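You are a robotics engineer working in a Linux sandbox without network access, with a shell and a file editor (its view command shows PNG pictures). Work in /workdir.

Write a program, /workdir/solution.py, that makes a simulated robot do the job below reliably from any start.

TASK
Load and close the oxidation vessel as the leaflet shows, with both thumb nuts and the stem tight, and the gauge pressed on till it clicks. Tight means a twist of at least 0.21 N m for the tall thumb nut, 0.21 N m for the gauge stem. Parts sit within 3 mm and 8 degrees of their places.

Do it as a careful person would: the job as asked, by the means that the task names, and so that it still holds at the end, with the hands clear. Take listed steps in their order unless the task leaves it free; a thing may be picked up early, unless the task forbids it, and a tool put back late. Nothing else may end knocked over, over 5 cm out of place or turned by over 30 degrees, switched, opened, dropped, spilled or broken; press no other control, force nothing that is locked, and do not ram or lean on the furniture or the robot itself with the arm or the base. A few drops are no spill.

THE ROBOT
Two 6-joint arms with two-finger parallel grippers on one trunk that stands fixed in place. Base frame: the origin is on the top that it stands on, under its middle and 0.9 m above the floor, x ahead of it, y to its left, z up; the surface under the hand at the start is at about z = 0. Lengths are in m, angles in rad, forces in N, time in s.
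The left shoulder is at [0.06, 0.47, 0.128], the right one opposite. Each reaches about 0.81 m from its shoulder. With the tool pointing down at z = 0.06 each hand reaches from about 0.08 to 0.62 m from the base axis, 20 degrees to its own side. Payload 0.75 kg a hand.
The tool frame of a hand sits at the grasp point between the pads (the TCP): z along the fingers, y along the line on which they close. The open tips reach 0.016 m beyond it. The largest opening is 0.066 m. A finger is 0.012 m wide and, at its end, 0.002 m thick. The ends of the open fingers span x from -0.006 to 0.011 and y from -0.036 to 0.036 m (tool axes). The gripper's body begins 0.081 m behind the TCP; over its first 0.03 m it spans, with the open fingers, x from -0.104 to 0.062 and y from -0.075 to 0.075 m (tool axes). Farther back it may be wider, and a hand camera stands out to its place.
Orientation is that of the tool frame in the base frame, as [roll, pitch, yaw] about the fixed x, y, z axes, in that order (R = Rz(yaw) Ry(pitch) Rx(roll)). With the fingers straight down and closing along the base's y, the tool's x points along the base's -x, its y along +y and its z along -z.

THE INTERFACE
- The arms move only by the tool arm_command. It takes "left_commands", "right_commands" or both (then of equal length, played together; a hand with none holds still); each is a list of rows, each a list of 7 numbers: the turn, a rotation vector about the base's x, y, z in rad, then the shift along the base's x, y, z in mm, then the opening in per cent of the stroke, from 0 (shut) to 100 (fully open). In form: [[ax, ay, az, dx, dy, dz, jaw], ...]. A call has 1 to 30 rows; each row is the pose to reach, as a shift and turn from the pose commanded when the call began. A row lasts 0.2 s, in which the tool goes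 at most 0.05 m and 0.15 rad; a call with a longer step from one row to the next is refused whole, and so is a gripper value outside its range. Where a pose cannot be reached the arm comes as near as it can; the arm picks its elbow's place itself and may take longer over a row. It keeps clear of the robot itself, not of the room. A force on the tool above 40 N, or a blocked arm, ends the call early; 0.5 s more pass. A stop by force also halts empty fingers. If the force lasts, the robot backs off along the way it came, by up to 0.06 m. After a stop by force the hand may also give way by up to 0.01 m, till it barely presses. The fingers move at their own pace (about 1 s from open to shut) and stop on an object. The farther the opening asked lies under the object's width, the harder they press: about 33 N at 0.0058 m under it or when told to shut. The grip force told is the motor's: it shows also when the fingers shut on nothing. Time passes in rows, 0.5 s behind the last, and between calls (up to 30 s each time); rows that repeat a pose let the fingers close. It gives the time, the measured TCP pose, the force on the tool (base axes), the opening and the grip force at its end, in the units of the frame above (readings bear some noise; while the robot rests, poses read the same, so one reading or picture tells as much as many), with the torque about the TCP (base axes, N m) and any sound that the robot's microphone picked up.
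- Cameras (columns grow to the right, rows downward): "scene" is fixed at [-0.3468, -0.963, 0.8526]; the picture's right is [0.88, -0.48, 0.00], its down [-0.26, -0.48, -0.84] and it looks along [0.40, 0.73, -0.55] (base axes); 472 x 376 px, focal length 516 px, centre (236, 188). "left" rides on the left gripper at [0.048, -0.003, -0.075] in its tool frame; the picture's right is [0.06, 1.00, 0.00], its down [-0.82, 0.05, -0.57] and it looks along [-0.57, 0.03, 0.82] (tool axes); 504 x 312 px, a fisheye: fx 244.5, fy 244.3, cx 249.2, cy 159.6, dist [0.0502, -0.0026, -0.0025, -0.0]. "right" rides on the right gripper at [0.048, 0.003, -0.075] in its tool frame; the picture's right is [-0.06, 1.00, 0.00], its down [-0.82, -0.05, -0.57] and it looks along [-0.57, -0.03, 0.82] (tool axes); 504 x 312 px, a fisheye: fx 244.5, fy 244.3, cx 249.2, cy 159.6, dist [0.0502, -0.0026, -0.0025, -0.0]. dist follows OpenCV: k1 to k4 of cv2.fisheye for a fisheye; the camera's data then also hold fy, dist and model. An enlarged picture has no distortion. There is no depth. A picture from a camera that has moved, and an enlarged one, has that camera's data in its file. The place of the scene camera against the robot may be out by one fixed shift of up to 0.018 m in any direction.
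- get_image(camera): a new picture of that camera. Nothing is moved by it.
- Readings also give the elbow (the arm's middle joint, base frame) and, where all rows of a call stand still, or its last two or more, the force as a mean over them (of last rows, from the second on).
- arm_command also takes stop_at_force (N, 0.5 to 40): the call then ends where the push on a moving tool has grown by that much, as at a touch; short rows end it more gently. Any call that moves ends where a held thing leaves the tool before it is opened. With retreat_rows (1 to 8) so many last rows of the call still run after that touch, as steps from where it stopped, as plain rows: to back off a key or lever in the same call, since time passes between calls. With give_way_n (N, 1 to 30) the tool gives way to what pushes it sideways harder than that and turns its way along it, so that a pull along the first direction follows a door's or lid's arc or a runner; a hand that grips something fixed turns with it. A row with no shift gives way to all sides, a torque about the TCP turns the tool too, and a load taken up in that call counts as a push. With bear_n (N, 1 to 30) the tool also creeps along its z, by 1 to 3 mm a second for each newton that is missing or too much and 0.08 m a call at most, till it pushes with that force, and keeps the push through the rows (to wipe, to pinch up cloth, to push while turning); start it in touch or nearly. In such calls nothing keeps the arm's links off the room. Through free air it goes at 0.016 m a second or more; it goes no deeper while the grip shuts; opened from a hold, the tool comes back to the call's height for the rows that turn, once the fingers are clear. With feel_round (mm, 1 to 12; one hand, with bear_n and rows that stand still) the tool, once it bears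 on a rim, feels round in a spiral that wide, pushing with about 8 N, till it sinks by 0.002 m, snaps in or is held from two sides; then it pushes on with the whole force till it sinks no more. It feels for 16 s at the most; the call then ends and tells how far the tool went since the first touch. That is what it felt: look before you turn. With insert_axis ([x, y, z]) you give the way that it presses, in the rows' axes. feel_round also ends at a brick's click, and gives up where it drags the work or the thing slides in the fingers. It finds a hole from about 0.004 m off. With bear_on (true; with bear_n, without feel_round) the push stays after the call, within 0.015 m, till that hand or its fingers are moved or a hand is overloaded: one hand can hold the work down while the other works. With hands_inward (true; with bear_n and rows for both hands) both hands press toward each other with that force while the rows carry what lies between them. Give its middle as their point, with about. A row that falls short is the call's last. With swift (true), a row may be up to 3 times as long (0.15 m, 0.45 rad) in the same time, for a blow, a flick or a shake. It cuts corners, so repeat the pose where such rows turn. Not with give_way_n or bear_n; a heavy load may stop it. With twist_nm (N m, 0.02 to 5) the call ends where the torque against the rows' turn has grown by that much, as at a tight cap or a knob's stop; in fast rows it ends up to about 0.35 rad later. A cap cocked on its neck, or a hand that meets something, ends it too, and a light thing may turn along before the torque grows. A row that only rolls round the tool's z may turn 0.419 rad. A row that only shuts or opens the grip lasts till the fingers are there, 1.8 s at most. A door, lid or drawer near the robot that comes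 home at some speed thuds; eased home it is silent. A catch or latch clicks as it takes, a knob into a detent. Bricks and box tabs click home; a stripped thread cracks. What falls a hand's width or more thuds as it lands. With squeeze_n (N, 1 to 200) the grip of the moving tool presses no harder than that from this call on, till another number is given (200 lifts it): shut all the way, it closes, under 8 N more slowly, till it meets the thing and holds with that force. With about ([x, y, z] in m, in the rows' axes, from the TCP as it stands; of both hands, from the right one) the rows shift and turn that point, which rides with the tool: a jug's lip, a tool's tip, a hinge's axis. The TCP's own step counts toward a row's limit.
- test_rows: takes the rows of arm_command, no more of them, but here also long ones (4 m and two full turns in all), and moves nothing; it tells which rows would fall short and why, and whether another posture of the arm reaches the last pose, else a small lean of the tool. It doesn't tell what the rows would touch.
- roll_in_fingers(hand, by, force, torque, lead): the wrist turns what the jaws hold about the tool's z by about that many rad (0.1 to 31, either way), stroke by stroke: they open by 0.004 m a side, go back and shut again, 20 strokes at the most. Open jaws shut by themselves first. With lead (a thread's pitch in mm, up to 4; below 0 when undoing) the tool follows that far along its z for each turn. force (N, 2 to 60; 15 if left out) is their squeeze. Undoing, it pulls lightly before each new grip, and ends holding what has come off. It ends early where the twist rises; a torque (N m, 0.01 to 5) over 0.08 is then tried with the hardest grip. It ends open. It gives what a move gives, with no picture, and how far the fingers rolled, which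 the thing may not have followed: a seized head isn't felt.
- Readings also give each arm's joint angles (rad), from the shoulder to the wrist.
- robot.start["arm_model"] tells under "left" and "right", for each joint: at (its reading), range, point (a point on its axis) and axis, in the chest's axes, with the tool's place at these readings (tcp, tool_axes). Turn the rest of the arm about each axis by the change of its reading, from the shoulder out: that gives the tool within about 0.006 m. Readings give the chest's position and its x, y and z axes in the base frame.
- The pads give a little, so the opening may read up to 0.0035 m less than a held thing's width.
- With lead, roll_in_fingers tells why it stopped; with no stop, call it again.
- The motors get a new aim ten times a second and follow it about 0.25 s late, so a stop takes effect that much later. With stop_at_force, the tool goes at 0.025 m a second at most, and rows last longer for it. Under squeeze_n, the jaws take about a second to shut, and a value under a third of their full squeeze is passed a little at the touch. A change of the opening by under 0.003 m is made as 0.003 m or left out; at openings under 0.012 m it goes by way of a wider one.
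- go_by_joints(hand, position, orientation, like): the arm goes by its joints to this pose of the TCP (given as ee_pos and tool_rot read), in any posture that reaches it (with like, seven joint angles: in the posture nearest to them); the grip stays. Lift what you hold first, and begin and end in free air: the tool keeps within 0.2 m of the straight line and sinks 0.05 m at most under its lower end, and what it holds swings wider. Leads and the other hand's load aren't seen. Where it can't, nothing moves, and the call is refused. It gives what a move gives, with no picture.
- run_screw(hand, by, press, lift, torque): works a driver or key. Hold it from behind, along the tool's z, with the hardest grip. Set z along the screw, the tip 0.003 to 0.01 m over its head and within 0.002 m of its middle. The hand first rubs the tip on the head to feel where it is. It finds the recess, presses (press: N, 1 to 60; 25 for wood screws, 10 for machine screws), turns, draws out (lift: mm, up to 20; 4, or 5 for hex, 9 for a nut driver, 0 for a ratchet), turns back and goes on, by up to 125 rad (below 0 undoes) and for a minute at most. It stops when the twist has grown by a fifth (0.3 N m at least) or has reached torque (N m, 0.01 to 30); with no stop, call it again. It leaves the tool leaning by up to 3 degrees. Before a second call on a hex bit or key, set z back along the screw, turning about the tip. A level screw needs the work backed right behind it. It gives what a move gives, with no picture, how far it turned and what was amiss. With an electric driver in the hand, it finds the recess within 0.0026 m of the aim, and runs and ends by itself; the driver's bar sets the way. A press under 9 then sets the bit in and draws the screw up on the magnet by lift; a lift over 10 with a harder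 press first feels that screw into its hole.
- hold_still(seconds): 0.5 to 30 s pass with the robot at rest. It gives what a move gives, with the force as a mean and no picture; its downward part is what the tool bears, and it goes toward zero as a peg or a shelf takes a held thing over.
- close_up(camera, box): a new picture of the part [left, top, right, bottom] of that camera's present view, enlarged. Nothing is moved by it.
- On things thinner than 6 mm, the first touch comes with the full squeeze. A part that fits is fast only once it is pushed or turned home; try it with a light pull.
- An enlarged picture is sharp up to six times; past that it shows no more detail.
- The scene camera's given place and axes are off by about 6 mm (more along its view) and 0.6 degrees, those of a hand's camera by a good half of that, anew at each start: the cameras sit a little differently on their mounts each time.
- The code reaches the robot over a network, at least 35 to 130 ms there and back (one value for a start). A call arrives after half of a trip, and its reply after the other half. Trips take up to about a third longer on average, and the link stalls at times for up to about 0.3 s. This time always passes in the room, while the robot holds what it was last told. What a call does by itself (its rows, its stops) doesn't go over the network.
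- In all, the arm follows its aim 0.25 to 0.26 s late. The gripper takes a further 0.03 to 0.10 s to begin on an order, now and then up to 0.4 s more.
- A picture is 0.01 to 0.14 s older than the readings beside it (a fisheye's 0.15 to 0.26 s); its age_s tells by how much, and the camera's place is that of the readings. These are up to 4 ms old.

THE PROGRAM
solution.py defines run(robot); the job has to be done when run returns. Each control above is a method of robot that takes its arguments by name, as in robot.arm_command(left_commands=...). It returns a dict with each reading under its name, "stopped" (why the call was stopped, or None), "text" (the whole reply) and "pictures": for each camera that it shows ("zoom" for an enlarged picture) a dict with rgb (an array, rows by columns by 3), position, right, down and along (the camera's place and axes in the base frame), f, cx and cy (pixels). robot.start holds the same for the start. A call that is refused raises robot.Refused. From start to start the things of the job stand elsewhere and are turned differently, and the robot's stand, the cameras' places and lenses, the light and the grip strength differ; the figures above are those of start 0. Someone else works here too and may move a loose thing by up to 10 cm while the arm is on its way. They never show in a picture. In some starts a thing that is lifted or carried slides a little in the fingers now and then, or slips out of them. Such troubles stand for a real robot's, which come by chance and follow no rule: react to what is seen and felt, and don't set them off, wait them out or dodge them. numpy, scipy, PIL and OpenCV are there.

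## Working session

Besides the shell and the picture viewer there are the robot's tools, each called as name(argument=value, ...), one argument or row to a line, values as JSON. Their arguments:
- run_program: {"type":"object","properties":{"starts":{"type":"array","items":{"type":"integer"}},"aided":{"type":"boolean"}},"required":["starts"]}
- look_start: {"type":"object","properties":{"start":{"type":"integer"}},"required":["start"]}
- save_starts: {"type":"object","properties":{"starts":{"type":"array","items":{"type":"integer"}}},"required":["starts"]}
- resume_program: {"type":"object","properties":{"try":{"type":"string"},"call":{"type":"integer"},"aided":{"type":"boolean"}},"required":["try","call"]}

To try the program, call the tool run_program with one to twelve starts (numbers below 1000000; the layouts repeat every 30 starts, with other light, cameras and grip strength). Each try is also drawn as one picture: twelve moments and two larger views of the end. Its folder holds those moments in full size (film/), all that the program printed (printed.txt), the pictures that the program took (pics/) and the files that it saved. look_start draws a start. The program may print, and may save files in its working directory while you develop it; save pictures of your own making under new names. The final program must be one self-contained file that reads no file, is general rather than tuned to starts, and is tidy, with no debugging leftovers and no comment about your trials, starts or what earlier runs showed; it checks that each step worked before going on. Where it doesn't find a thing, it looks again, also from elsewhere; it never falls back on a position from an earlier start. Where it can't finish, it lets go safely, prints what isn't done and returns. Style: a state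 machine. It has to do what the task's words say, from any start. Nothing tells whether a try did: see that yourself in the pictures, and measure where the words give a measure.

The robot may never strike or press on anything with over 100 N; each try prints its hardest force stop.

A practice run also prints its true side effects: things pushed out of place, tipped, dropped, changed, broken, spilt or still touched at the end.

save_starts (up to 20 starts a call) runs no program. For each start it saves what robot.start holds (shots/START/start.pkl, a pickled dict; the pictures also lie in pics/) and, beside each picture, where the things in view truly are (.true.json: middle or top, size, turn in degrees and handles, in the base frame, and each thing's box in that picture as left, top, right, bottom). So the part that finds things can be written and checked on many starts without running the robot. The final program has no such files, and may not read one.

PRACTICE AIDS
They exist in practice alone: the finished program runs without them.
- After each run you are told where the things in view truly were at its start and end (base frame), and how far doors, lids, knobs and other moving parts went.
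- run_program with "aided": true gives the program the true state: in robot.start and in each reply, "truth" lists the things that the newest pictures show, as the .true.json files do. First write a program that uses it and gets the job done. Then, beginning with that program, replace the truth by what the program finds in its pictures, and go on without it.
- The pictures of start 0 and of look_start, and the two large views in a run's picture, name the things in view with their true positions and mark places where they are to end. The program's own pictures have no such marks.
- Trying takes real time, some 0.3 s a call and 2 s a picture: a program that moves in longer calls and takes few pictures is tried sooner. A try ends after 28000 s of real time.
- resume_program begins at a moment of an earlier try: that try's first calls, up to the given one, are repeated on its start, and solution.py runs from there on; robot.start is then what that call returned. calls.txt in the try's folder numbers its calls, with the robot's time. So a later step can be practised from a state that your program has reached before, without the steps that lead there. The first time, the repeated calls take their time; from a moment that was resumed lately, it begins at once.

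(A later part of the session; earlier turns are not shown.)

```bash
cd /workdir; cat src/45_parts.py src/50_survey.py src/55_find.py src/60_scene.py
```

```text
# ------------------------------------------------------------------- parts

def resting(shape, degrees, headings=1, level=0):
    """Poses of a shape that leans so far, its middle over the origin and its lowest point at that level."""
    R = turn([0, np.radians(degrees), 0]) @ turn(np.pi / 2 * UP)
    lowest = ((shape.skin() - shape.middle) @ R[2]).min()
    return [upright((level * MM - lowest) * UP, 2 * np.pi * k / headings) @ Pose(-R @ shape.middle, R)
            for k in range(headings)]


class Kind:
    """A kind of part, and how it is found, held and seated. Lengths are given in millimetres.

    sure: the least score at which a search counts it as found.
    grips: a width to span, its height on the part, and how far behind the finger tips it is held.
    The first grip is the one to seat it with. ends: a grip along its axis, for when it lies in a tight place.
    squeeze: in newtons. room: how much wider the fingers open.
    wall: a ring is held by its wall, so far from its middle.
    seat: the height of its bottom on its base. entry: the height at which it first meets it.
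    over: it is carried to so far above its entry.
    drop: it is let go so far above its seat. thread: it is screwed down by so much, in so many turns.
    touch: a grip that only sets the finger tips on its top. forces: what they then press with, in newtons.
    ribs: the places along its board where a flat part may lie. Off them it takes its last grip.
    leans: the degrees by which it may lean when it does not stand. It can be laid down at the first.
    """

    def __init__(self, shape, sure, grips, squeeze, seat, entry, over=12, ends=(), room=16, wall=0, drop=0,
                 thread=0, turns=0, touch=None, forces=(), ribs=(), leans=()):
        self.shape, self.sure, self.grips, self.ends, self.squeeze = shape, sure, grips, ends, squeeze
        self.ribs, self.turns, self.touch, self.forces = np.array(ribs) * MM, turns, touch, forces
        self.seat, self.entry, self.hover, self.room, self.wall, self.drop, self.thread = (
            np.array([seat, entry, entry - seat + over, room, wall, drop, thread]) * MM)
        self.standing = resting(shape, 0, 16 if shape is HEAD else 1, 16 * bool(ribs))[:8]
        self.lying = resting(shape, leans[0], 14) if leans else []
        self.fallen = [pose for lean in leans for pose in resting(shape, lean, 14 if lean < 180 else 1)]
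        self.fallen += [resting(shape, 0, level=level)[0] for level in (0, 8) if ribs]


# The most distinct come first: what has been found is left out of the search for the rest.
KINDS = {
    "coil": Kind(COIL, 0.42, [(37.6, 71, 4)], 6, seat=3, entry=84, drop=15, leans=[90]),
    "ring": Kind(RING, 0.42, [(5.7, 2, 1.5)], 12, seat=-13, entry=9,
                 over=20, room=12, wall=26.6, drop=23.5, touch=(51, 3, 0), forces=[5], ribs=[-60]),
    "cover": Kind(COVER, 0.42, [(15, 14, 3), (46, 6, 3)], 12, seat=80.8, entry=84, leans=[66, 153, 180]),
    "gauge": Kind(GAUGE, 0.38, [(52, 29, 6)], 200, seat=50, entry=61,
                  touch=(0, 38.5, 0), forces=[16, 23, 30], leans=[90, 41, 180]),
    "head": Kind(HEAD, 0.3, [(56, 26, 10)], 200, seat=92, entry=110, over=20, leans=[96]),
    "nut": Kind(NUT, 0.3, [(27.8, 34, 4)], 200, seat=102, entry=110, thread=7.3, turns=5.85,
                ends=[(40, 20, 3)], leans=[84, 60, 110, 180]),
    "stem": Kind(STEM, 0.3, [(27.6, 10, 4), (18.5, 54, 4)], 200, seat=42, entry=50, thread=6, turns=4,
                 ends=[(16, 8, -7)], leans=[95, 75, 115, 180]),
    "washer": Kind(WASHER, 0.45, [(20, 1, 3.5), (20, 1, 2.3)], 20, seat=100, entry=110, drop=3.5, ribs=[10, 60]),
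    "gasket": Kind(GASKET, 0.27, [(24, 1, 3.5), (24, 1, 2.3)], 20, seat=40, entry=50, drop=3.5, ribs=[12]),
    "spring": Kind(SPRING, 0.3, [(22.4, 11, 4)], 6, seat=9, entry=17, leans=[90]),
    "liner": Kind(LINER, 0.22, [(46, 78, 6)], 12, seat=20, entry=88, leans=[90]),
}


class Hold(Pose):
    """The tool's pose in a part's frame.

    What is to be spun is held on the wrist's axis, all else mid-pad. Tilted finger tips press with their lower corner.
    """

    def __init__(self, kind, grip, yaw, tilt, firm=False):
        self.grip, self.tilt = grip, tilt
        self.width, level, deep = np.array(grip) * MM
        self.centre, self.opening, wall = level * UP, min(self.width + kind.room, 0.066), kind.wall
        R = hand_turn(yaw, 0, tilt) if grip in kind.ends else hand_turn(yaw, tilt)
        pad = 1 * MM if kind.thread and not tilt and not firm else 3.5 * MM
        if grip == kind.touch:
            self.opening, wall, pad = self.width, 0, pad - 4.8 * MM * np.sign(tilt)
        self.loose = self.width + 4.5 * MM if wall else self.opening
        super().__init__(self.centre - R @ [pad, wall, 15.5 * MM - deep], R)


class Part(Thing):
    """A loose part. It goes on its base, so many millimetres along the line of the studs."""

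    def __init__(self, name, base, aside=0):
        super().__init__(name, KINDS[name].shape)
        self.kind, self.base, self.aside = KINDS[name], base, aside * MM
        self.last_seen = None
        self.rib_heading = None
        self.in_hand = None
        self.turns_left = self.kind.turns
        self.passes_left = 2 if self.kind.thread else int(name == "gauge")
        self.failures = []
        self.rests = 0

    def on_rib(self, pose):
        return self.rib_heading is not None and bool(0.012 < pose.p[2] < 0.024)

    def seat(self, base=None, height=0.0):
        """Its place on its base, which may be given another pose than the believed one."""
        base = base or (self.base.pose if self.base.seated else self.base.seat())
        return base @ Pose([self.aside, 0, self.kind.seat + height])
# ------------------------------------------------------------------ survey

WIDE = (130, 0, 370, 240)


def calibrate(sightings, arms, vessel):
    """Sets the arms' errors so that all sightings agree on one upright vessel; gives its pose."""
    top = [0, 0, 0.07]
    doubt = np.tile([0.03, 0.02, 0.02, 0.05, 0.05, 0.05, 0.006, 0.006, 0.006], len(arms))

    def misses(x):
        place, errors = upright([x[0], x[1], 0], x[2]), dict(zip(arms, x[3:].reshape(-1, 9)))
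        out = [x[3:] / doubt]
        for arm, q, seen, blur in sightings:
            pose = arm.camera(q, errors[arm]) @ seen
            out += [(pose.at(top) - place.at(top)) / (blur * MM), turn_vector(pose.R @ place.R.T) / (blur * 0.008)]
        return np.concatenate(out)

    x = least_squares(misses, np.r_[vessel.p[:2], vessel.yaw, np.ravel([arm.errors for arm in arms])],
                      loss="soft_l1", x_scale=0.01).x
    for arm, errors in zip(arms, x[3:].reshape(-1, 9)):
        arm.errors = errors
    return upright([x[0], x[1], 0], x[2])
# ----------------------------------------------------------------- finding

LEAFLET_LEAN = 0.52
LEAFLET_ROWS = np.array([8, 96, 184, 272]) * MM
LEAFLET_COLUMNS = [(-202, 8, 272), (-121, 8, 272), (-40, 8, 272), (40, 96, 272), (81, 8, 96), (121, 96, 272), (202, 8, 272)]


def support(views, points, along, dark_left=0):
    """How clearly the views show an edge through each point; bare table counts against it."""
    total = np.zeros(points.shape[:-1], np.float32)
    for view in views:
        pixels = view.pixel(points)
        seen = view.sees(pixels)
        x, y = unit(view.pixel((points + MM * along)[seen]) - pixels[seen]).T
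        column, row = (pixels[seen] / 3).astype(int).T + BORDER
        maps = view.edge_maps(3)[row, column]
        total[seen] += (maps[:, 0] * (y * y - x * x) - maps[:, 1] * 2 * x * y - 0.08
                        + 2 * dark_left * (maps[:, 5] * x - maps[:, 4] * y))
    return total


def find_leaflet(views, vessel):
    """The leaflet's pose: x out of its face, y along its foot. Its printed grid shows where it is."""
    def face(x, yaw):
        return Pose([x, vessel.p[1], 0], turn((np.pi + yaw) * UP) @ turn([0, -LEAFLET_LEAN, 0]))

    faces = [face(x, yaw) for x in vessel.p[0] + np.arange(0.1, 0.4, 0.004) for yaw in np.arange(-0.5, 0.5, 0.02)]
    rows = np.array(list(itertools.product([0], np.arange(-0.4, 0.3, 0.025), LEAFLET_ROWS[:3]))) * [1, -1, 1]
    scores = support(views, np.array([pose.at(rows) for pose in faces]), np.array([pose.R[None, :, 1] for pose in faces]))
    grid = [([0, y, z], [0, 1, 0]) for y in np.arange(-0.2, 0.21, 0.02) for z in LEAFLET_ROWS]
    grid += [([0, y * MM, z * MM], [0, 0, 1]) for y, low, high in LEAFLET_COLUMNS for z in range(low + 5, high, 10)]
    points, along = np.array(grid).transpose(1, 0, 2)
    poses = [faces[k] @ Pose([0, y, 0]) for k in np.argsort(-np.maximum(scores, 0).sum(1))[:25]
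             for y in np.arange(-0.3, 0.4, 0.004)]
    scores = support(views, np.array([pose.at(points) for pose in poses]), np.array([along @ pose.R.T for pose in poses]))
    log("leaflet", scores.sum(1).max())
    return poses[scores.sum(1).argmax()]


def find_board(views, board, part):
    """The pose of the dark board on one of whose ribs the part lies, or None."""
    corners = board.half * [[1, 1, 0], [-1, 1, 0], [-1, -1, 0], [1, -1, 0], [1, 1, 0]]
    sides = [(a + (b - a) * t, unit(b - a)) for a, b in zip(corners, corners[1:])
             for t in np.arange(0.005, np.linalg.norm(b - a), 0.01) / np.linalg.norm(b - a)]
    points, along = np.array(sides).transpose(1, 0, 2)
    poses = [upright([*part.middle[:2], 0], yaw) @ Pose([-rib, 0, 0])
             for rib in part.kind.ribs for yaw in np.arange(0, 2 * np.pi, 0.04)]
    shifts = np.array(list(itertools.product((-0.005, 0, 0.005), (-0.005, 0, 0.005), [BOARD_TOP])))[:, None, None]
    points, along = np.array([pose.at(points) for pose in poses]), np.array([along @ pose.R.T for pose in poses])
    scores = sum(support([view], points + shifts, along, 1).sum(2).max(0) for view in views
                 if view.sees(view.pixel(part.middle + 0.03 * np.vstack([np.eye(3), -np.eye(3)]))).any())
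    log("board", board.name, np.max(scores))
    return poses[np.argmax(scores)] if np.max(scores) > 15 else None


def search(view, shape, rests, keep=3):
    """The likeliest poses of a shape, in any of its resting ones, wherever the view shows more than bare table."""
    busy = np.linalg.norm(view.edge_maps(2)[BORDER:-BORDER, BORDER:-BORDER, :2], axis=2) > 0.3
    if shape.warm_share > 0.2:
        busy &= view.paint[::2, ::2, 1] > 0.15
    starts = []
    for row, column in np.argwhere(busy.reshape(6, 42, 6, 42).sum((1, 3)) > 12):
        place = np.array([column, row]) * 84.0 + 42
        for rest in rests if view.ray(place)[2] < -0.4 else ():
            middle = rest.at(shape.middle)
            seen = Outline(view, shape, rest.moved(view.on_level(place, middle[2]) - middle), (), 6.0, margin=44)
            if len(seen.pixels) >= 10:
                shift, score = seen.best_shift(view, 44)
                starts.append((score, rest.moved(view.on_level(place + shift, middle[2]) - middle)))
    chosen = []
    for score, pose in sorted(starts, key=lambda start: -start[0]):
        if len(chosen) < keep and all(np.linalg.norm(pose.at(shape.middle) - other.at(shape.middle)) > 0.02
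                                      for other in chosen):
            chosen.append(pose)
    return chosen


def true_heading(shape, poses):
    """The heading at which a two-eared shape best matches the views, given where each one shows it."""
    yaws = np.arange(0, np.pi, 0.05)
    scores = [sum(Outline(view, shape, pose @ upright([0, 0, 0], yaw - pose.yaw), (), 6.0).best_shift(view, 3)[1]
                  for view, pose in poses.items()) for yaw in yaws]
    return yaws[np.argmax(scores)]


def judge(views, shape, pose, others):
    """How surely the views show the shape near this pose, where they put it, and where each one does."""
    doubt = spread((0.009, 0.009, 0.005), (0.12, 0.12, 0.3) if pose.lean > 0.3 else (0.02, 0.02, 0.2))
    shares, scores, poses = [], [], {}
    for view in views:
        share = view.sees(view.pixel(pose.at(shape.skin()))).mean()
        if share > 0.6:
            found = fit(view, shape, [pose], doubt, others, tries=1)
            if found.count > 0.5 * len(Outline(view, shape, found.pose).pixels):
                shares.append(share ** 3)
                scores.append(found.quality * likeness(view, shape, found.pose, others))
                poses[view] = found.pose
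    if not shares:
        return 0.0, pose, poses
    weights = np.multiply(shares, np.power(scores, 3)) + 1e-9
    best = list(poses.values())[weights.argmax()]
    middle = np.average([one.at(shape.middle) for one in poses.values()], 0, weights)
    return np.dot(shares, scores) / (sum(shares) + 0.2), best.moved(middle - best.at(shape.middle)), poses
# ------------------------------------------------------------------- scene

ROUND = np.vstack([np.eye(3), -np.eye(3)])


class Scene(Room):
    """The room with the vessel and its parts, and the looks that keep track of them."""

    def __init__(self, arms):
        super().__init__(arms)
        self.arms = arms
        self.vessel = Thing("vessel", VESSEL, seated=True)
        self.sightings = []
        self.empty_places = []
        self.seen = None
        liner, head = Part("liner", self.vessel), Part("head", self.vessel)
        cover, stem = Part("cover", liner), Part("stem", head)
        self.parts = [liner, Part("coil", liner), cover, Part("spring", cover), Part("ring", cover), head,
                      *[Part(name, self.vessel, x) for name in ("washer", "nut") for x in (STUD, -STUD)],
                      Part("gasket", head), stem, Part("gauge", stem)]
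        self.things += [self.vessel] + self.parts

    def stack(self, without=None):
        """The vessel and all that is seated on it, as one shape."""
        shape = VESSEL
        for part in self.parts:
            if part.seated and part is not without and part.name != "coil":
                shape = shape.plus(part.shape, self.vessel.pose.inverse() @ part.pose)
        return shape

    def sight_vessel(self, arm, shot, blur):
        """Adds a picture of the vessel to the calibration; False if it does not show it well."""
        view, known = arm.view(shot), sum(sighting[0] is arm for sighting in self.sightings)
        found = fit(view, VESSEL, [self.vessel.pose], spread(0.03 / (1 + known) ** 0.6, 0.06), tries=8)
        if found.quality < 0.48 or found.count < 200:
            return False
        self.sightings.append((arm, shot[1], view.camera.inverse() @ found.pose, blur))
        self.vessel.pose = calibrate(self.sightings, self.arms, self.vessel.pose)
        return True

    def find_vessel(self, shots):
        rests, fits = resting(VESSEL, 0, 12)[:6], []
        for arm, shot in shots:
            view = arm.view(shot)
            for pose in search(view, VESSEL, rests, keep=1):
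                found = fit(view, VESSEL, [pose], spread(0.02, (0.06, 0.06, 0.2)), tries=2)
                if found.count > 100 and np.linalg.norm(found.pose.p[:2]) > 0.12:
                    fits.append((found.quality * min(found.count, 300), found.pose, view, arm, shot))
        fits.sort(key=lambda entry: -entry[0])
        for _, pose, _, arm, shot in fits:
            if not self.sightings:
                same = {view: other for _, other, view, _, _ in fits if np.linalg.norm(other.p - pose.p) < 0.09}
                self.vessel.pose = pose @ upright([0, 0, 0], true_heading(VESSEL, same) - pose.yaw)
            if np.linalg.norm(pose.p - self.vessel.pose.p) < 0.09:
                self.sight_vessel(arm, shot, 2.5)
        if not self.sightings:
            raise Trouble("the vessel is not to be seen")

    def locate(self, parts, shots, fallen=False):
        """Looks for the parts in the shots and sets the poses of those that it finds."""
        views, stack = [arm.view(shot) for arm, shot in shots], [(self.stack(), self.vessel.pose)]
        for view in views:
            view.hide(self.leaflet.at(list(itertools.product([0], (-0.215, 0.215), (0, 0.31)))))
            for part in self.parts:
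                if part.pose and not part.seated:
                    view.hide(part.skin)
        for name, kind in KINDS.items():
            wanted = [part for part in parts if part.name == name]
            rests = kind.standing + (kind.fallen if fallen else kind.lying if kind.thread else [])
            for part, (score, pose, each) in zip(wanted, self.candidates(views, kind, rests, stack) if wanted else ()):
                if name == "head" and pose.lean < 0.3:
                    pose = upright(pose.p, true_heading(HEAD, each))
                part.pose = part.last_seen = pose
                log("located", name, round(score, 2), part.middle, np.degrees(pose.lean).round())
                if len(kind.ribs):
                    self.find_ribs([arm.view(shot) for arm, shot in shots], part)
                for view in views:
                    view.hide(each.get(view, pose).at(kind.shape.skin()))

    def candidates(self, views, kind, rests, others):
        """The places where the views surely show a part of this kind, the surest first."""
        shape, tried = kind.shape, []
        for view in views:
            for pose in search(view, shape, rests):
                middle = pose.at(shape.middle)
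                known = any(np.linalg.norm(middle - other.at(shape.middle)) < 0.012
                            and (score > 0.5 or np.linalg.norm(other.R - pose.R) < 0.3) for score, other, _ in tried)
                if (not known and abs(middle[1] - self.vessel.pose.p[1]) < 0.52 and likeness(view, shape, pose) > 0.1
                        and self.distance(middle[None], self.boards)[0] > 0):
                    found = judge(views, shape, pose, others)
                    tried.append(judge(views, shape, found[1], others) if found[0] > 0.6 * kind.sure else found)
        sure = []
        for score, pose, each in sorted(tried, key=lambda found: -found[0]):
            middle = pose.at(shape.middle)
            score *= 0.7 ** sum(its is kind and np.linalg.norm(middle - place) < 0.02 for its, place in self.empty_places)
            if score > kind.sure and all(np.linalg.norm((middle - other.at(shape.middle))[:2]) > 1.9 * shape.radius
                                         for _, other, _ in sure):
                sure.append((score, pose, each))
        log("  candidates", [round(found[0], 2) for found in sorted(tried, key=lambda found: -found[0])[:6]])
        return sure

    def find_ribs(self, views, part):
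        """Finds the board that a flat part lies on, and so the way its rib runs."""
        board = self.boards[part.name == "gasket"]
        pose = find_board(views, board, part)
        part.rib_heading = pose and pose.yaw + np.pi / 2
        board.pose = pose or board.pose

    def hiding(self, part):
        """The things near a part that may hide some of it."""
        return [(thing.shape, thing.pose) for thing in [self.vessel] + self.parts if thing is not part and thing.pose
                and np.linalg.norm(thing.middle - part.middle) < thing.shape.size + part.shape.size + 0.03]

    def as_seen(self, pose):
        """A place on the vessel, by the latest sight of the vessel."""
        return self.seen @ self.vessel.pose.inverse() @ pose

    def sight(self, arm, part, doubt):
        """Fits a resting part again; gives its pose as seen from where the hand is."""
        if part.seated:
            self.inspect(arm, part, min(doubt, 4 * MM))
            return self.as_seen(part.pose)
        guess, lean = part.pose, 0.03 + 5 * doubt
        if guess.lean < 0.12:
            guess, lean = guess.moved(0, turn_vector(swing(guess.axis, UP)), part.middle), 0.012
        rests = part.kind.standing + part.kind.fallen if doubt > 5 * MM else []
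        found = fit_anyhow(arm.look(part.skin, 0.006 + 2.5 * doubt), part.shape, guess,
                           spread((doubt, doubt, 1.5 * MM + 0.25 * doubt), (lean, lean, 0.02 + 10 * doubt)),
                           [guess] + [rest.moved(part.middle * [1, 1, 0]) for rest in rests],
                           spread((doubt + 2 * MM, doubt + 2 * MM, 5 * MM), 0.15), self.hiding(part))
        if found.quality < 0.24:
            self.empty_places.append((part.kind, part.middle))
            part.pose = None
            raise Trouble("the %s is not where it was" % part.name)
        part.pose = part.last_seen = found.pose
        return found.pose

    def sight_held(self, arm, part, view, others=()):
        """Fits the held part; it may have slid and swivelled between the pads."""
        tool = arm.pose
        held, grip = tool @ part.in_hand, tool.at([3.5 * MM, 0, 12 * MM])
        found = fit_anyhow(view, part.shape, held, spread((1.2 * MM, 0.5 * MM, 1.2 * MM), (0.015, 0.03, 0.03), tool.R),
                           [held.moved(0, swivel * tool.R[:, 1], grip) for swivel in (0, -0.2, 0.2, -0.45, 0.45)],
                           spread((5 * MM, 0.7 * MM, 5 * MM), (0.03, 0.12, 0.03), tool.R), others)
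        if found.quality < 0.22:
            raise Trouble("the %s is not seen in the hand" % part.name)
        part.in_hand = tool.inverse() @ found.pose

    def sight_both(self, arm, part, doubt):
        """Fits the held part and the vessel in one picture; gives the pose of the part's base as seen from here."""
        held, stack = arm.pose @ part.in_hand, self.stack()
        entry = part.seat(height=part.kind.entry - part.kind.seat)
        view = arm.look(np.vstack([held.at(part.shape.skin()), entry.at(0.035 * ROUND)]))
        self.sight_held(arm, part, view, [(stack, self.seen)])
        found = fit(view, stack, [self.seen], spread((doubt, doubt, min(doubt, 2.5 * MM)), 0.01),
                    [(part.shape, arm.pose @ part.in_hand)])
        if found.quality < 0.22:
            raise Trouble("the vessel is not seen under the %s" % part.name)
        self.seen = found.pose
        return self.as_seen(part.base.pose)

    def inspect(self, arm, part, doubt):
        """Takes a picture of the part's seat, and fits the vessel in it."""
        seat = self.as_seen(part.seat())
        view = arm.look(seat.at(np.vstack([part.shape.skin(), 0.035 * ROUND])))
        self.seen = fit(view, self.stack(part), [self.seen], spread(doubt, 0.01), [(part.shape, seat)]).pose
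        return view

    def off_seat(self, view, part):
        """The fit of a part against its seat, or None if the view does not show it there."""
        seat, others = self.as_seen(part.seat()), [(self.stack(part), self.seen)]
        found = fit_anyhow(view, part.shape, seat, spread((MM, MM, 1.5 * MM + part.kind.thread / 2), 0.02),
                           [seat], spread((2.5 * MM, 2.5 * MM, 6 * MM), (0.12, 0.12, 0.03)), others)
        alike = part.name == "washer" or likeness(view, part.shape, found.pose, others) > 0.6
        found.pose = seat.inverse() @ found.pose
        log("inspect", part.name, found.quality, alike, found.pose.p * 1000, np.degrees(found.pose.lean))
        sunk = found.pose.p[2] < -(3 if part.name == "ring" else 6) * MM
        return found if alike and found.quality > 0.27 and not sunk else None
```

```bash
cd /workdir; cat src/70_plan.py
```

```text
# ---------------------------------------------------------------- planning

Move = collections.namedtuple("Move", "score arm hold rest", defaults=(0.0, None, None, None))
TILTS = np.radians([0, -15, 15, -30, -45])


def best(moves):
    return max(moves, key=lambda move: move.score, default=Move())


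def both_ways(*degrees):
    return sorted({sign * np.radians(angle) for angle in degrees for sign in (1, -1)})


def chain(*eases):
    return 0.7 * min(eases) + 0.3 * np.mean(eases) if min(eases) > 0 else 0.0


class Planner:
    """Plans the next move of one part: an arm, a hold and, unless it goes to its seat, a rest on the table."""

    def __init__(self, scene, part, busy):
        self.scene, self.part, self.kind, self.busy = scene, part, part.kind, busy
        self.standing = functools.cache(self.standing)

    def ease(self, arm, tool, opening, ignore, back):
        """How well a pose and the way into it suit the arm; at zero or below they do not."""
        poses = [tool.moved(back * t) for t in (0, 0.3, 1)]
        if not all(arm.reaches(pose) for pose in poses):
            return -1.0
        gap = min(self.scene.clearance(arm, pose, min(opening, 0.066), None, ignore) for pose in poses)
        q = arm.joints(tool)
        free = 0.4 + min(np.min([q - LOWEST, HIGHEST - q]), 0.6)
        failed = sum(its is arm and np.linalg.norm(pose.p - tool.p) < 0.06 and np.linalg.norm(pose.R - tool.R) < 0.6
                     for its, pose in self.part.failures)
        return min(gap / 0.012, 1.0) * free * min(q[2] / 0.7, 1.0) * 0.5 ** failed if gap > 0 else gap

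    def on_table(self, arm, pose, hold):
        tool, ignore = pose @ hold, [self.part] + self.scene.boards * self.part.on_rib(pose)
        return self.ease(arm, tool, hold.opening, ignore, -0.06 * tool.axis)

    def yaws(self, pose, grip, tilt):
        """The yaws of the holds that suit the part as it rests, each with its merit; the plainest comes first."""
        if 0.5 < pose.lean < 2.8:
            low, fingers = pose.R.T @ -UP, Hold(self.kind, grip, 0, tilt).axis
            level = np.arctan2(low[1], low[0]) - np.arctan2(fingers[1], fingers[0])
            return [(level + roll, 1 - 0.8 * abs(roll)) for roll in (0, 0.3, -0.3, 0.55, -0.55)]
        if self.part.name == "head":
            middle, aside = np.pi / 2, 0.45
        elif self.part.on_rib(pose):
            middle, aside = self.part.rib_heading - pose.yaw, 0.22
        else:
            return [(k * np.pi / 12, 1) for k in range(24)]
        return [(middle + flip + k * aside, 1 - 0.1 * abs(k)) for flip in (0, np.pi) for k in (0, 1, -1)]

    def spans(self, hold):
        """Whether the fingers stay clear of the part but for where they grip it."""
        fingers = hold.at(np.vstack(finger_points(hold.width + 2 * MM, np.arange(15.5, -30, -3))))
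        return self.kind.wall or hold.grip in self.kind.ends or self.part.shape.distance(fingers).min() > -1.5 * MM

    def takes(self, pose, tilts, grips, count=None):
        """The easiest way to take the part from that pose, for each arm, grip and tilt that allow one."""
        for arm, grip, tilt in itertools.product(self.scene.arms, grips, tilts):
            holds = [(merit, Hold(self.kind, grip, yaw, tilt)) for yaw, merit in self.yaws(pose, grip, tilt)[:count]]
            move = best(Move(merit * self.on_table(arm, pose, hold), arm, hold) for merit, hold in holds if self.spans(hold))
            if move.score > 0:
                yield move

    def placing(self, arm, hold, in_hand=None):
        """The best way to put the part in: its seat, turned about its axis."""
        part, kind, moves = self.part, self.kind, []
        ignore = [part, part.base]
        if part.name in ("liner", "coil", "cover", "spring", "ring"):
            ignore += [self.scene.vessel] + [other for other in self.scene.parts if other.seated]
        count = 2 if part.name == "head" or part.name == "ring" and part.seated else 24
        for k in range(count):
            seat = (part.pose if part.seated else part.seat()).moved(0, UP * 2 * np.pi * k / count)
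            tool = seat @ (in_hand.inverse() if in_hand else hold)
            ease = self.ease(arm, tool.up(kind.drop + 0.004), hold.width + 0.01, ignore,
                             (kind.entry - kind.seat - kind.drop + 0.002) * UP)
            if kind.thread:
                ease *= 1 - 0.15 * (arm.joints(tool)[5] + 2.3)
            moves.append(Move(ease, arm, hold, seat))
        return best(moves)

    def seating(self, pose):
        """The best way to take the part from that pose straight to its seat; the camera must see past it."""
        found, grip = Move(), self.kind.grips[-1 if len(self.kind.ribs) and not self.part.on_rib(pose) else 0]
        for tilt in [0] if self.kind.thread else TILTS:
            if found.score < 0.5:
                found = best([found] + [
                    Move(chain(take, self.placing(arm, hold).score) * (1 - 0.45 * abs(tilt)) * self.liking(arm), arm, hold)
                    for take, arm, hold, _ in self.takes(pose, [tilt], [grip])])
        return found

    def liking(self, arm):
        return 1.0 if arm is self.busy else 0.93

    def spots(self):
        """Free places on the table from which the part can be seated, with their worth."""
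        scene, part, spots = self.scene, self.part, []
        grid = np.array(list(itertools.product(np.arange(0.14, 0.5, 0.025), np.arange(-0.3, 0.34, 0.025), [0])))
        grid[:, 1] += scene.vessel.pose.p[1]
        gap = np.min([scene.distance(grid + height * UP, [part]) for height in (0.005, 0.04, 0.085)]
                     + [scene.beside_boards(grid) + 0.01], 0)
        able = [arm for arm in scene.arms if self.placing(arm, Hold(self.kind, self.kind.grips[0], 0, 0)).score > 0]
        reach = np.min([np.linalg.norm((grid - arm.links.shoulder)[:, :2], axis=1) for arm in able or scene.arms], 0)
        handy = (6 * np.minimum(gap, 0.085) - 0.9 * np.linalg.norm(grid - part.middle, axis=1)
                 - 8 * np.maximum(abs(reach - 0.39) - 0.12, 0))
        for k in np.argsort(-handy):
            if (len(spots) < 16 and gap[k] > 0.025 + part.shape.radius
                    and all(np.linalg.norm(grid[k] - spot) > 0.04 for spot in spots)):
                spots.append(grid[k])
        worths = [self.seating(upright(spot)).score * (1 - 0.01 * rank) for rank, spot in enumerate(spots)]
        return [(worth, spot) for worth, spot in zip(worths, spots) if worth > 0]

    def standing(self, arm, grip, tilt):
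        """The best way to stand the part on a free spot, as a pose of the tool."""
        hold, found = Hold(self.kind, grip, 0, tilt), Move()
        for worth, spot in self.spots:
            if chain(worth, 1) > found.score + 0.05:
                found = best([found] + [Move(chain(worth, self.on_table(arm, pose, hold)), arm, hold, pose @ hold)
                                        for pose in (upright(spot, k * np.pi / 6) for k in range(12))])
        return found

    def righting(self, pose, count=None):
        """The best way to take the part from that pose and stand it on a free spot."""
        moves, tilts = [], both_ways(36, 44, 52, 60, 70) if pose.lean > 1 else both_ways(0, 20, 40)
        for take, arm, hold, _ in self.takes(pose, tilts, self.kind.grips, count):
            put = self.standing(arm, hold.grip, hold.tilt)
            if put.score > 0:
                score = chain(take, put.score) * self.liking(arm) * (1 - 0.3 * abs(abs(hold.tilt) - pose.lean / 2))
                moves.append(Move(score, arm, hold, put.rest @ hold.inverse()))
        return best(moves)

    def relaying(self, pose):
        """The best way to lay the part down where and how it can be stood up next."""
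        rests, found = [rest.moved(spot) for _, spot in self.spots for rest in self.kind.lying], Move()
        worth = functools.cache(lambda rest: self.righting(rest, 1).score)
        takes = [*self.takes(pose, both_ways(45, 60, 75, 90, 105, 120, 135), self.kind.grips),
                 *self.takes(pose, both_ways(90), self.kind.ends)]
        for take, arm, hold, _ in sorted(takes, key=lambda move: -move.score):
            level = Hold(self.kind, hold.grip, self.yaws(self.kind.lying[0], hold.grip, hold.tilt)[0][0], hold.tilt)
            merit = self.liking(arm) * (0.6 - 0.1 * abs(abs(hold.tilt) - pose.lean) - 0.1 * (hold.grip in self.kind.ends))
            for rest in rests:
                enough = (found.score + 0.03) / merit
                put = self.on_table(arm, rest, level) if chain(take, 1, 1) > enough else 0
                if chain(take, put, 1) > enough:
                    found = best([found, Move(merit * chain(take, put, worth(rest)), arm, hold, rest @ level @ hold.inverse())])
        return found

    def finishing(self):
        """The best way to get the fingers to the part on its seat, to tighten or to press it."""
        kind, moves = self.kind, []
        grip = kind.touch or kind.grips[0]
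        for arm, tilt in itertools.product(self.scene.arms, TILTS if self.part.name == "gauge" else [0]):
            score, _, _, seat = self.placing(arm, Hold(kind, grip, 0, tilt))
            if score > 0:
                moves.append(Move(score * self.liking(arm) * (1 - 1.1 * abs(tilt)), arm,
                                  Hold(kind, grip, seat.yaw - self.part.pose.yaw, tilt, firm=True)))
        return best(moves)

    def next_move(self):
        if self.part.seated:
            return self.finishing()
        move = self.seating(self.part.pose)
        if move.score <= 0.3 * (self.part.rests == 0):
            other = self.righting(self.part.pose)
            if other.score < 0.4 and self.part.pose.lean > 0.5:
                other = best([other, self.relaying(self.part.pose)])
            move = other if 0.6 * other.score > move.score else move
        return move
```

```bash
cd /workdir; cat -n src/80_job.py
```

```text
     1	# --------------------------------------------------------------------- job
     2	
     3	SURVEY = {"left": [(0.28, 0.14), (0.08, 0.17), (0.16, 0.38), (0.33, 0.42), (0.5, 0.38), (0.46, 0.15)],
     4	          "right": [(0.48, -0.29), (0.3, -0.3), (0.12, -0.29), (0.08, -0.06), (0.28, -0.04), (0.46, -0.06)]}
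     5	STROKE = 2.6
     6	TIGHT = 0.21
     7	TWIST_DOUBT = 0.08
     8	MOST_FAILURES = 9
     9	
    10	
    11	class Job:
    12	    """The state machine. Each state is a method that returns the next state; any trouble leads to recover."""
    13	
    14	    def __init__(self, robot):
    15	        self.refused = robot.Refused
    16	        self.sounds, self.sweeps = [], 0
    17	        self.arms = [Arm(robot, side, self.sounds) for side in SURVEY]
    18	        self.scene = Scene(self.arms)
    19	        self.arm = self.part = self.move = self.shots = self.base = self.failed = None
    20	        self.state = self.survey
    21	
    22	    def run(self):
    23	        while self.state:
    24	            try:
    25	                self.state = self.state()
    26	            except (Trouble, self.refused) as trouble:
    27	                print("%s: %s" % (self.state.__name__, trouble))
    28	                self.failed = self.state
    29	                self.state = {self.recover: self.give_up, self.give_up: self.clear_hands,
    30	                              self.clear_hands: self.report}.get(self.state, self.recover)
    31	
    32	    # ---- helpers
    33	
    34	    def use(self, arm):
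    35	        """Makes this the working arm and takes the other one out of the way."""
    36	        for other in self.arms:
    37	            if other is not arm and self.arm in (None, other):
    38	                self.scene.park(other)
    39	        self.arm = arm
    40	
    41	    def look_down(self, point, distances):
    42	        self.use(min(self.arms, key=lambda arm: np.linalg.norm(arm.links.shoulder - point) - 0.12 * (arm is self.arm)))
    43	        self.scene.look_down(self.arm, point, distances)
    44	
    45	    def sweep(self):
    46	        """Pictures of the whole table from above, each time from other places."""
    47	        shots, shift = [], 0.05 * bool(self.sweeps) * turn(2.4 * self.sweeps * UP)[:, 0]
    48	        self.sweeps += 1
    49	        for arm in self.arms:
    50	            self.use(arm)
    51	            for x, y in SURVEY[arm.side]:
    52	                self.scene.look_down(arm, shift + [x, y, 0], (0.42, 0.48, 0.55))
    53	                shots.append((arm, arm.snap(WIDE)))
    54	        return shots
    55	
    56	    def holding(self):
    57	        return 0.6 * self.move.hold.width - MM < self.arm.opening < self.move.hold.width + 5 * MM
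    58	
    59	    @property
    60	    def clicked(self):
    61	        """Whether the gauge has been heard to snap on, and not to come off since."""
    62	        heard = " ".join(self.sounds)
    63	        return max(heard.rfind("snap"), heard.rfind("click")) > heard.rfind("pop")
    64	
    65	    @property
    66	    def held(self):
    67	        return self.arm.pose @ self.part.in_hand
    68	
    69	    @property
    70	    def load(self):
    71	        return self.part.in_hand.at(self.part.shape.skin())
    72	
    73	    def look_at_held(self):
    74	        if not self.holding():
    75	            raise Trouble("the %s is not in the hand" % self.part.name)
    76	        self.scene.sight_held(self.arm, self.part, self.arm.look(self.arm.pose.at(self.load)))
    77	
    78	    def miss(self, height, doubt):
    79	        """Looks how far the held part is from a place so high over its seat."""
    80	        if not self.holding():
    81	            raise Trouble("the %s is not in the hand" % self.part.name)
    82	        self.base = self.scene.sight_both(self.arm, self.part, doubt)
    83	        return self.part.seat(self.base, height).p - self.held.p
    84	
    85	    def let_go(self, pose):
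    86	        """Opens the fingers and draws them clear of the part, which stays at that pose."""
    87	        arm, part = self.arm, self.part
    88	        tool = arm.pose
    89	        tall = max((tool.at(TIP) - (tool @ self.move.hold.inverse()).at(part.shape.skin())) @ tool.axis)
    90	        arm.open_to(self.move.hold.loose, squeeze_n=200)
    91	        part.in_hand, part.pose, part.last_seen = None, pose, pose
    92	        arm.back_off(max(tall, 0) + 0.025)
    93	        arm.open_to(0.066)
    94	
    95	    def stroke(self, angle, squeeze, step, **options):
    96	        """Turns the part on its thread by up to that angle. At the wrist's end the fingers go back for a new grip."""
    97	        arm, part = self.arm, self.part
    98	        if arm.q[5] > STROKE - 0.1:
    99	            arm.open_to(self.move.hold.width + 0.009)
   100	            arm.spin(-STROKE - arm.q[5])
   101	            arm.push(-STROKE / np.pi * part.kind.thread / part.kind.turns * UP, rest=0)
   102	            arm.open_to(0, squeeze_n=squeeze)
   103	        part.turns_left -= arm.spin(min(angle, STROKE - arm.q[5], 29 * step), step, **options) / (2 * np.pi)
   104	        log("stroke", part.turns_left, arm.twist, arm.pose.p * 1000, arm.opening, arm.reply[arm.side + "_wrist_force"], [t[3] for t in tz(part.name)])
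   105	        if not self.holding():
   106	            raise Trouble("the fingers have lost the %s" % part.name)
   107	
   108	    # ---- getting to know the table
   109	
   110	    def survey(self):
   111	        self.scene = Scene(self.arms)
   112	        self.shots = self.sweep()
   113	        for arm in self.arms:
   114	            arm.errors = np.zeros(9)
   115	            arm.find_camera([shot for its, shot in self.shots if its is arm])
   116	        self.scene.find_vessel(self.shots)
   117	        return self.calibrate
   118	
   119	    def calibrate(self):
   120	        """Each arm looks at the vessel in postures that differ as much as they can."""
   121	        scene = self.scene
   122	        for arm in self.arms[::-1]:
   123	            self.use(arm)
   124	            point = scene.vessel.pose.p * [1, 1, 0] + 0.06 * UP
   125	            poses = [pose for distance in (0.33, 0.39, 0.46) for pose, slant in scene.outlooks(arm, point, distance)
   126	                     if slant < 0.75]
   127	            angles = np.array([arm.joints(pose) for pose in poses]) * [2, 2, 2, 2, 2, 1]
   128	            chosen, seen = [np.linalg.norm(angles - angles.mean(0), axis=1).argmin()], 0
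   129	            while len(chosen) < 9:
   130	                chosen.append(np.linalg.norm(angles[:, None] - angles[chosen], axis=2).min(1).argmax())
   131	            for k in chosen[:1] + sorted(chosen[1:6], key=lambda k: angles[k, 5]) + chosen[6:]:
   132	                if seen < 6:
   133	                    scene.go(arm, poses[k])
   134	                    box = arm.box_round(scene.vessel.skin, 0.03 if seen else 0.055)
   135	                    seen += scene.sight_vessel(arm, arm.snap(box), 1)
   136	            if seen < 3:
   137	                raise Trouble("the %s camera does not find the vessel" % arm.side)
   138	        return self.take_stock
   139	
   140	    def take_stock(self):
   141	        scene = self.scene
   142	        scene.leaflet = find_leaflet([arm.view(shot) for arm, shot in self.shots], scene.vessel.pose)
   143	        scene.locate(scene.parts, self.shots)
   144	        self.shots, scene.seen = None, scene.vessel.pose
   145	        return self.choose
   146	
   147	    # ---- one part after the other
   148	
   149	    def choose(self):
   150	        """Picks the next step of the leaflet. Both nuts are run down first, and then tightened by turns."""
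   151	        waiting = [part for part in self.scene.parts if not part.seated][:1]
   152	        loose = [part for part in self.scene.parts[::-1] if part.seated and part.passes_left]
   153	        if loose and not any(part.name == "nut" for part in waiting):
   154	            self.part = max(loose, key=lambda part: part.passes_left)
   155	        elif waiting:
   156	            self.part = waiting[0]
   157	        else:
   158	            return self.clear_hands
   159	        if len(self.part.failures) + self.part.rests / 2 > MOST_FAILURES:
   160	            return self.give_up
   161	        return self.plan if self.part.pose else self.find
   162	
   163	    def find(self):
   164	        """Looks for a part that is not where it was: near its last place, all over the table, and on its seat."""
   165	        scene, part, shots = self.scene, self.part, []
   166	        for shift in ((0, 0), (0.1, 0.05), (-0.1, -0.05), (0.05, -0.12), (-0.05, 0.12)) if part.last_seen else ():
   167	            point = np.r_[part.last_seen.p[:2] + shift, 0]
   168	            self.look_down(point, (0.36, 0.42, 0.5))
   169	            shots.append((self.arm, self.arm.snap(WIDE)))
   170	            scene.locate([part], shots, fallen=True)
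   171	            if part.pose:
   172	                return self.plan
   173	        scene.locate([part], shots + self.sweep(), fallen=True)
   174	        if part.pose:
   175	            return self.plan
   176	        self.look_down(part.seat().p, (0.2, 0.25, 0.3))
   177	        scene.seen = scene.vessel.pose
   178	        return self.check
   179	
   180	    def plan(self):
   181	        part = self.part
   182	        move = Planner(self.scene, part, self.arm).next_move()
   183	        if move.score <= 0:
   184	            part.pose = part.pose if part.seated else None
   185	            raise Trouble("no arm can take the %s to its place" % part.name)
   186	        self.move, self.scene.seen = move, self.scene.vessel.pose
   187	        self.use(move.arm)
   188	        return self.reach
   189	
   190	    def reach(self):
   191	        """Brings the open fingers round the part, looking again at each stage."""
   192	        arm, part, hold, scene = self.arm, self.part, self.move.hold, self.scene
   193	        planned = part.pose
   194	        tool = planned @ hold
   195	        near = 0.006 + max((tool.at(TIP) - part.skin) @ tool.axis) + part.kind.drop * part.seated
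   196	
   197	        def goal(doubt):
   198	            seen = scene.sight(arm, part, doubt)
   199	            if part.name == "head" or seen.lean > 0.5:
   200	                return seen @ hold
   201	            return Pose(seen.at(hold.centre) - tool.R @ hold.local(hold.centre), tool.R)
   202	
   203	        arm.open_to(hold.opening)
   204	        scene.go(arm, arm.nearest(tool.moved(-(near + 0.035) * tool.axis)), exact=True)
   205	        place = goal(0.01)
   206	        if (np.linalg.norm(place.p - tool.p) > 0.025 or np.linalg.norm(place.R - tool.R) > 0.5
   207	                or part.on_rib(planned) != part.on_rib(part.pose)):
   208	            return self.plan
   209	        for _ in range(3):
   210	            arm.approach(place.moved(-near * place.axis), 1.1 * MM, 3)
   211	            place = goal(2.5 * MM)
   212	            miss = arm.pose.local(place.p)
   213	            log("grasp miss", miss * 1000, near)
   214	            if np.hypot(*miss[:2]) < 1.6 * MM:
   215	                break
   216	        arm.aim = arm.q
   217	        for _ in range(3):
   218	            if np.hypot(*miss[:2]) > 5 * MM:
   219	                break
   220	            arm.move(arm.pose.moved((miss[2] - 0.5 * MM) * arm.pose.axis), 0.05, rest=1)
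   221	            miss = arm.pose.local(goal(1.5 * MM).p)
   222	            log("grasp depth", miss * 1000)
   223	            if -2 * MM < miss[2] < 1.5 * MM:
   224	                break
   225	        if np.linalg.norm(miss) > 5 * MM:
   226	            raise Trouble("the fingers do not get round the %s" % part.name)
   227	        if len(part.kind.ribs) and not part.seated and not part.on_rib(part.pose):
   228	            arm.push(-0.003 * UP)
   229	        return self.lift if not part.seated else self.tighten if part.kind.thread else self.press
   230	
   231	    def lift(self):
   232	        arm, part, hold = self.arm, self.part, self.move.hold
   233	        arm.open_to(0, squeeze_n=part.kind.squeeze)
   234	        log("closed", arm.opening, arm.reply[arm.side + "_grip_force"])
   235	        if len(part.kind.ribs) and arm.opening > hold.width + 2.5 * MM:
   236	            arm.open_to(hold.opening)
   237	            arm.back_off(2 * MM, UP)
   238	            arm.open_to(0)
   239	        if not self.holding():
   240	            raise Trouble("the fingers have missed the %s" % part.name)
   241	        part.in_hand = arm.pose.inverse() @ part.pose
   242	        part.in_hand.p[1] += part.kind.wall - part.in_hand.at(hold.centre)[1]
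   243	        part.pose, part.turns_left = None, part.kind.turns
   244	        arm.back_off(0.04, UP)
   245	        self.look_at_held()
   246	        log("held", arm.opening, part.in_hand.at(hold.centre) * 1000, np.degrees(turn_vector(part.in_hand.R @ hold.R)))
   247	        return self.set_down if self.move.rest else self.carry
   248	
   249	    def set_down(self):
   250	        """Stands or lays the part on the table, so that it can be taken anew in a better hold."""
   251	        arm, part, rest = self.arm, self.part, self.move.rest
   252	        self.scene.go(arm, rest.up(0.025) @ part.in_hand.inverse(), self.load, speed=0.15, exact=True)
   253	        for _ in range(2):
   254	            self.look_at_held()
   255	            level = swing(self.held.axis, rest.axis)
   256	            log("setting", self.held.p, np.degrees(np.linalg.norm(turn_vector(level))))
   257	            if np.linalg.norm(turn_vector(level)) < (0.1 if rest.lean > 0.5 else 0.02):
   258	                break
   259	            arm.approach(Pose(rest.p + 0.014 * UP, level @ self.held.R) @ part.in_hand.inverse(), 4 * MM)
   260	        arm.push((rest.at(part.shape.skin())[:, 2].min() - arm.pose.at(self.load)[:, 2].min() - 0.007) * UP)
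   261	        log("set", self.held.p, np.degrees(self.held.lean))
   262	        part.rests += 1
   263	        self.let_go(Pose([*self.held.p[:2], rest.p[2]], rest.R))
   264	        return self.choose
   265	
   266	    def carry(self):
   267	        arm, part = self.arm, self.part
   268	        seat = Planner(self.scene, part, arm).placing(arm, self.move.hold, part.in_hand).rest
   269	        if seat is None:
   270	            raise Trouble("the %s cannot be seated as it is held" % part.name)
   271	        over = arm.nearest(seat.up(part.kind.hover) @ part.in_hand.inverse())
   272	        self.scene.go(arm, over, self.load, speed=0.15, exact=True)
   273	        self.scene.seen = self.scene.vessel.pose
   274	        return self.align
   275	
   276	    def align(self):
   277	        """Brings the part right over its entry, by what the camera sees of both."""
   278	        arm, part = self.arm, self.part
   279	        height = part.kind.entry - part.kind.seat + 0.005
   280	        for k in range(6):
   281	            miss, held = self.miss(height, 1.5 * MM if k else 4.5 * MM), self.held
   282	            seat = part.seat(self.base, height)
   283	            R = swing(held.axis, UP) @ held.R
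   284	            if part.name == "head":
   285	                R = turn(UP * wrap(seat.yaw - Pose(R=R).yaw, np.pi)) @ R
   286	            askew = turn_vector(R @ held.R.T) * [1, 1, 2.5]
   287	            log("miss", miss * 1000, np.degrees(askew))
   288	            if k == 5 or k and (np.linalg.norm(miss * [1, 1, 0.1]) < (0.5 + 0.1 * k) * MM
   289	                                and np.linalg.norm(askew) < 0.02 + 0.005 * k):
   290	                return self.insert
   291	            arm.approach(Pose(seat.p, R) @ part.in_hand.inverse(), 0.55 * MM if k else 0.9 * MM, 4, part.in_hand.p)
   292	
   293	    def insert(self):
   294	        """Lowers the part, first just into its entry and then all the way."""
   295	        arm, part, kind = self.arm, self.part, self.part.kind
   296	        deeper = max(self.move.hold.at(TIP)[2] - part.in_hand.local(TIP)[2], 0)
   297	        entry, lowest = kind.entry - kind.seat, kind.drop + kind.thread + deeper * bool(kind.drop)
   298	        above = self.held.p[2] - part.seat(self.base).p[2]
   299	        arm.aim = arm.q
   300	        for height in [entry - 0.009, lowest] if entry > lowest + 0.016 else [lowest]:
   301	            for _ in range(2):
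   302	                arm.push(-(above - height + (0.004 if height == kind.thread else 0)) * UP)
   303	                before, above = above, -self.miss(0, 2 * MM)[2]
   304	                log("lowered", (self.held.p - part.seat(self.base).p) * 1000, "wanted", height * 1000, np.degrees(self.held.lean), arm.reply[arm.side + "_wrist_force"])
   305	                if above < height + 0.003 or above > before - 0.004:
   306	                    break
   307	            if above > height + 0.0045:
   308	                raise Trouble("the %s does not go in" % part.name)
   309	        return self.screw if kind.thread else self.release
   310	
   311	    def screw(self):
   312	        """Runs a nut or the stem down its thread with a light grip, till it is nearly home."""
   313	        part = self.part
   314	        part.in_hand, part.pose, part.seated = None, part.seat(), True
   315	        while part.turns_left > 0.15:
   316	            self.stroke(2 * np.pi * (part.turns_left - 0.1), 12, 0.4, twist_nm=0.15)
   317	            if self.arm.reply["stopped"]:
   318	                break
   319	        return self.release
   320	
   321	    def tighten(self):
   322	        """Turns on in small steps with the hardest grip, till three of the last few have met a high twist.
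   323	
   324	        One is enough where the fingers begin to roll off the part.
   325	        """
   326	        arm, part, highs = self.arm, self.part, []
   327	        arm.open_to(0, squeeze_n=200)
   328	        grip = arm.opening
   329	        while sum(highs[-7:]) < (3 if arm.opening > grip - 1.5 * MM else 1):
   330	            if part.turns_left < -1.5:
   331	                part.seated, part.pose = False, part.seat(height=part.kind.thread)
   332	                raise Trouble("the %s does not come tight" % part.name)
   333	            self.stroke(max(0.15, 2 * np.pi * (part.turns_left - 0.15)), 200, 0.08)
   334	            highs.append(arm.twist > TIGHT + TWIST_DOUBT)
   335	        part.turns_left, part.passes_left = 0.0, part.passes_left - 1
   336	        return self.release
   337	
   338	    def press(self):
   339	        """Presses with the finger tips: the seal ring down onto the rim, the gauge till it clicks."""
   340	        arm, part = self.arm, self.part
   341	        for force in part.kind.forces:
   342	            if not (part.name == "gauge" and self.clicked):
   343	                arm.bear(force, 12)
   344	                log("PRESS", force, arm.reply[arm.side + "_wrist_force"], arm.pose.p * 1000, tz(part.name))
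   345	        arm.back_off(0.04, UP)
   346	        arm.open_to(0.066)
   347	        part.passes_left = 0
   348	        return self.check
   349	
   350	    def release(self):
   351	        self.let_go(self.part.seat())
   352	        return self.check
   353	
   354	    def check(self):
   355	        """Looks whether the part is on its seat, and whether it is home there."""
   356	        scene, part = self.scene, self.part
   357	        view = scene.inspect(self.arm, part, 3 * MM)
   358	        found = scene.off_seat(view, part)
   359	        part.seated, part.pose = False, found and part.seat() @ found.pose
   360	        if not found:
   361	            raise Trouble("the %s is not to be seen" % part.name)
   362	        aside, above, lean = np.linalg.norm(found.pose.p[:2]), found.pose.p[2], found.pose.lean
   363	        part.seated = home = aside < 4 * MM and above < 4.5 * MM + part.kind.thread and lean < 0.13
   364	        if part.name == "ring":
   365	            home &= found.quality > 0.65 - 0.07 * len(part.failures)
   366	            part.seated = aside < 8 * MM and above < 0.025
   367	            for other in (other for other in scene.parts if other.name in ("cover", "spring")):
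   368	                if other.seated and not scene.off_seat(view, other):
   369	                    other.seated, other.pose = False, None
   370	        elif part.name == "gauge":
   371	            home &= self.clicked
   372	        elif part.kind.thread:
   373	            home &= above < 3 * MM and not part.passes_left
   374	        if not part.seated:
   375	            raise Trouble("the %s is not on its seat" % part.name)
   376	        high_side = np.arctan2(-part.pose.axis[0], part.pose.axis[1])
   377	        part.pose = upright(part.seat().p, high_side) if part.name == "ring" else part.seat()
   378	        if not home and not part.passes_left:
   379	            part.passes_left = 1
   380	            raise Trouble("the %s is not home" % part.name)
   381	        part.passes_left *= not home
   382	        return self.choose
   383	
   384	    # ---- endings
   385	
   386	    def recover(self):
   387	        """Gets the hand out of trouble. A part that keeps failing as it is held is put back and taken anew."""
   388	        arm, part = self.arm, self.part
   389	        if part is None:
   390	            return self.survey if self.sweeps < 3 else self.give_up
   391	        part.failures.append((arm, arm.aimed))
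   392	        if len(part.failures) > MOST_FAILURES + 3:
   393	            return self.give_up
   394	        if part.in_hand and self.holding():
   395	            arm.back_off(0.03, UP)
   396	            if len(part.failures) % 3 == 0 or len(part.failures) > MOST_FAILURES:
   397	                self.move = self.move._replace(rest=part.last_seen)
   398	            return self.set_down if self.move.rest else self.carry
   399	        if part.in_hand:
   400	            part.last_seen, part.in_hand = self.held, None
   401	        if self.failed in (self.find, self.plan, self.check):
   402	            return self.choose
   403	        arm.open_to(self.move.hold.loose, squeeze_n=200)
   404	        if arm.pose.p[2] < 0.25:
   405	            arm.back_off(0.05)
   406	        arm.open_to(0.066)
   407	        over_seat = np.linalg.norm((arm.pose.at(TIP) - part.seat().p)[:2]) < 0.04
   408	        return self.check if over_seat and part.seated else self.choose
   409	
   410	    def give_up(self):
   411	        """Lowers what the hand still holds till it rests, and lets go."""
   412	        if self.part and self.part.in_hand and self.holding():
   413	            self.arm.push(-self.arm.pose.at(self.load)[:, 2].min() * UP, stop_at_force=10)
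   414	            self.let_go(self.held)
   415	        return self.clear_hands
   416	
   417	    def clear_hands(self):
   418	        for arm in self.arms:
   419	            self.scene.park(arm)
   420	        return self.report
   421	
   422	    def report(self):
   423	        undone = [part.name for part in self.scene.parts if not part.seated or part.passes_left]
   424	        print("Not done: " + ", ".join(undone) if undone else "The vessel is loaded and closed.")
   425	
   426	
   427	def run(robot):
   428	    Job(robot).run()
```

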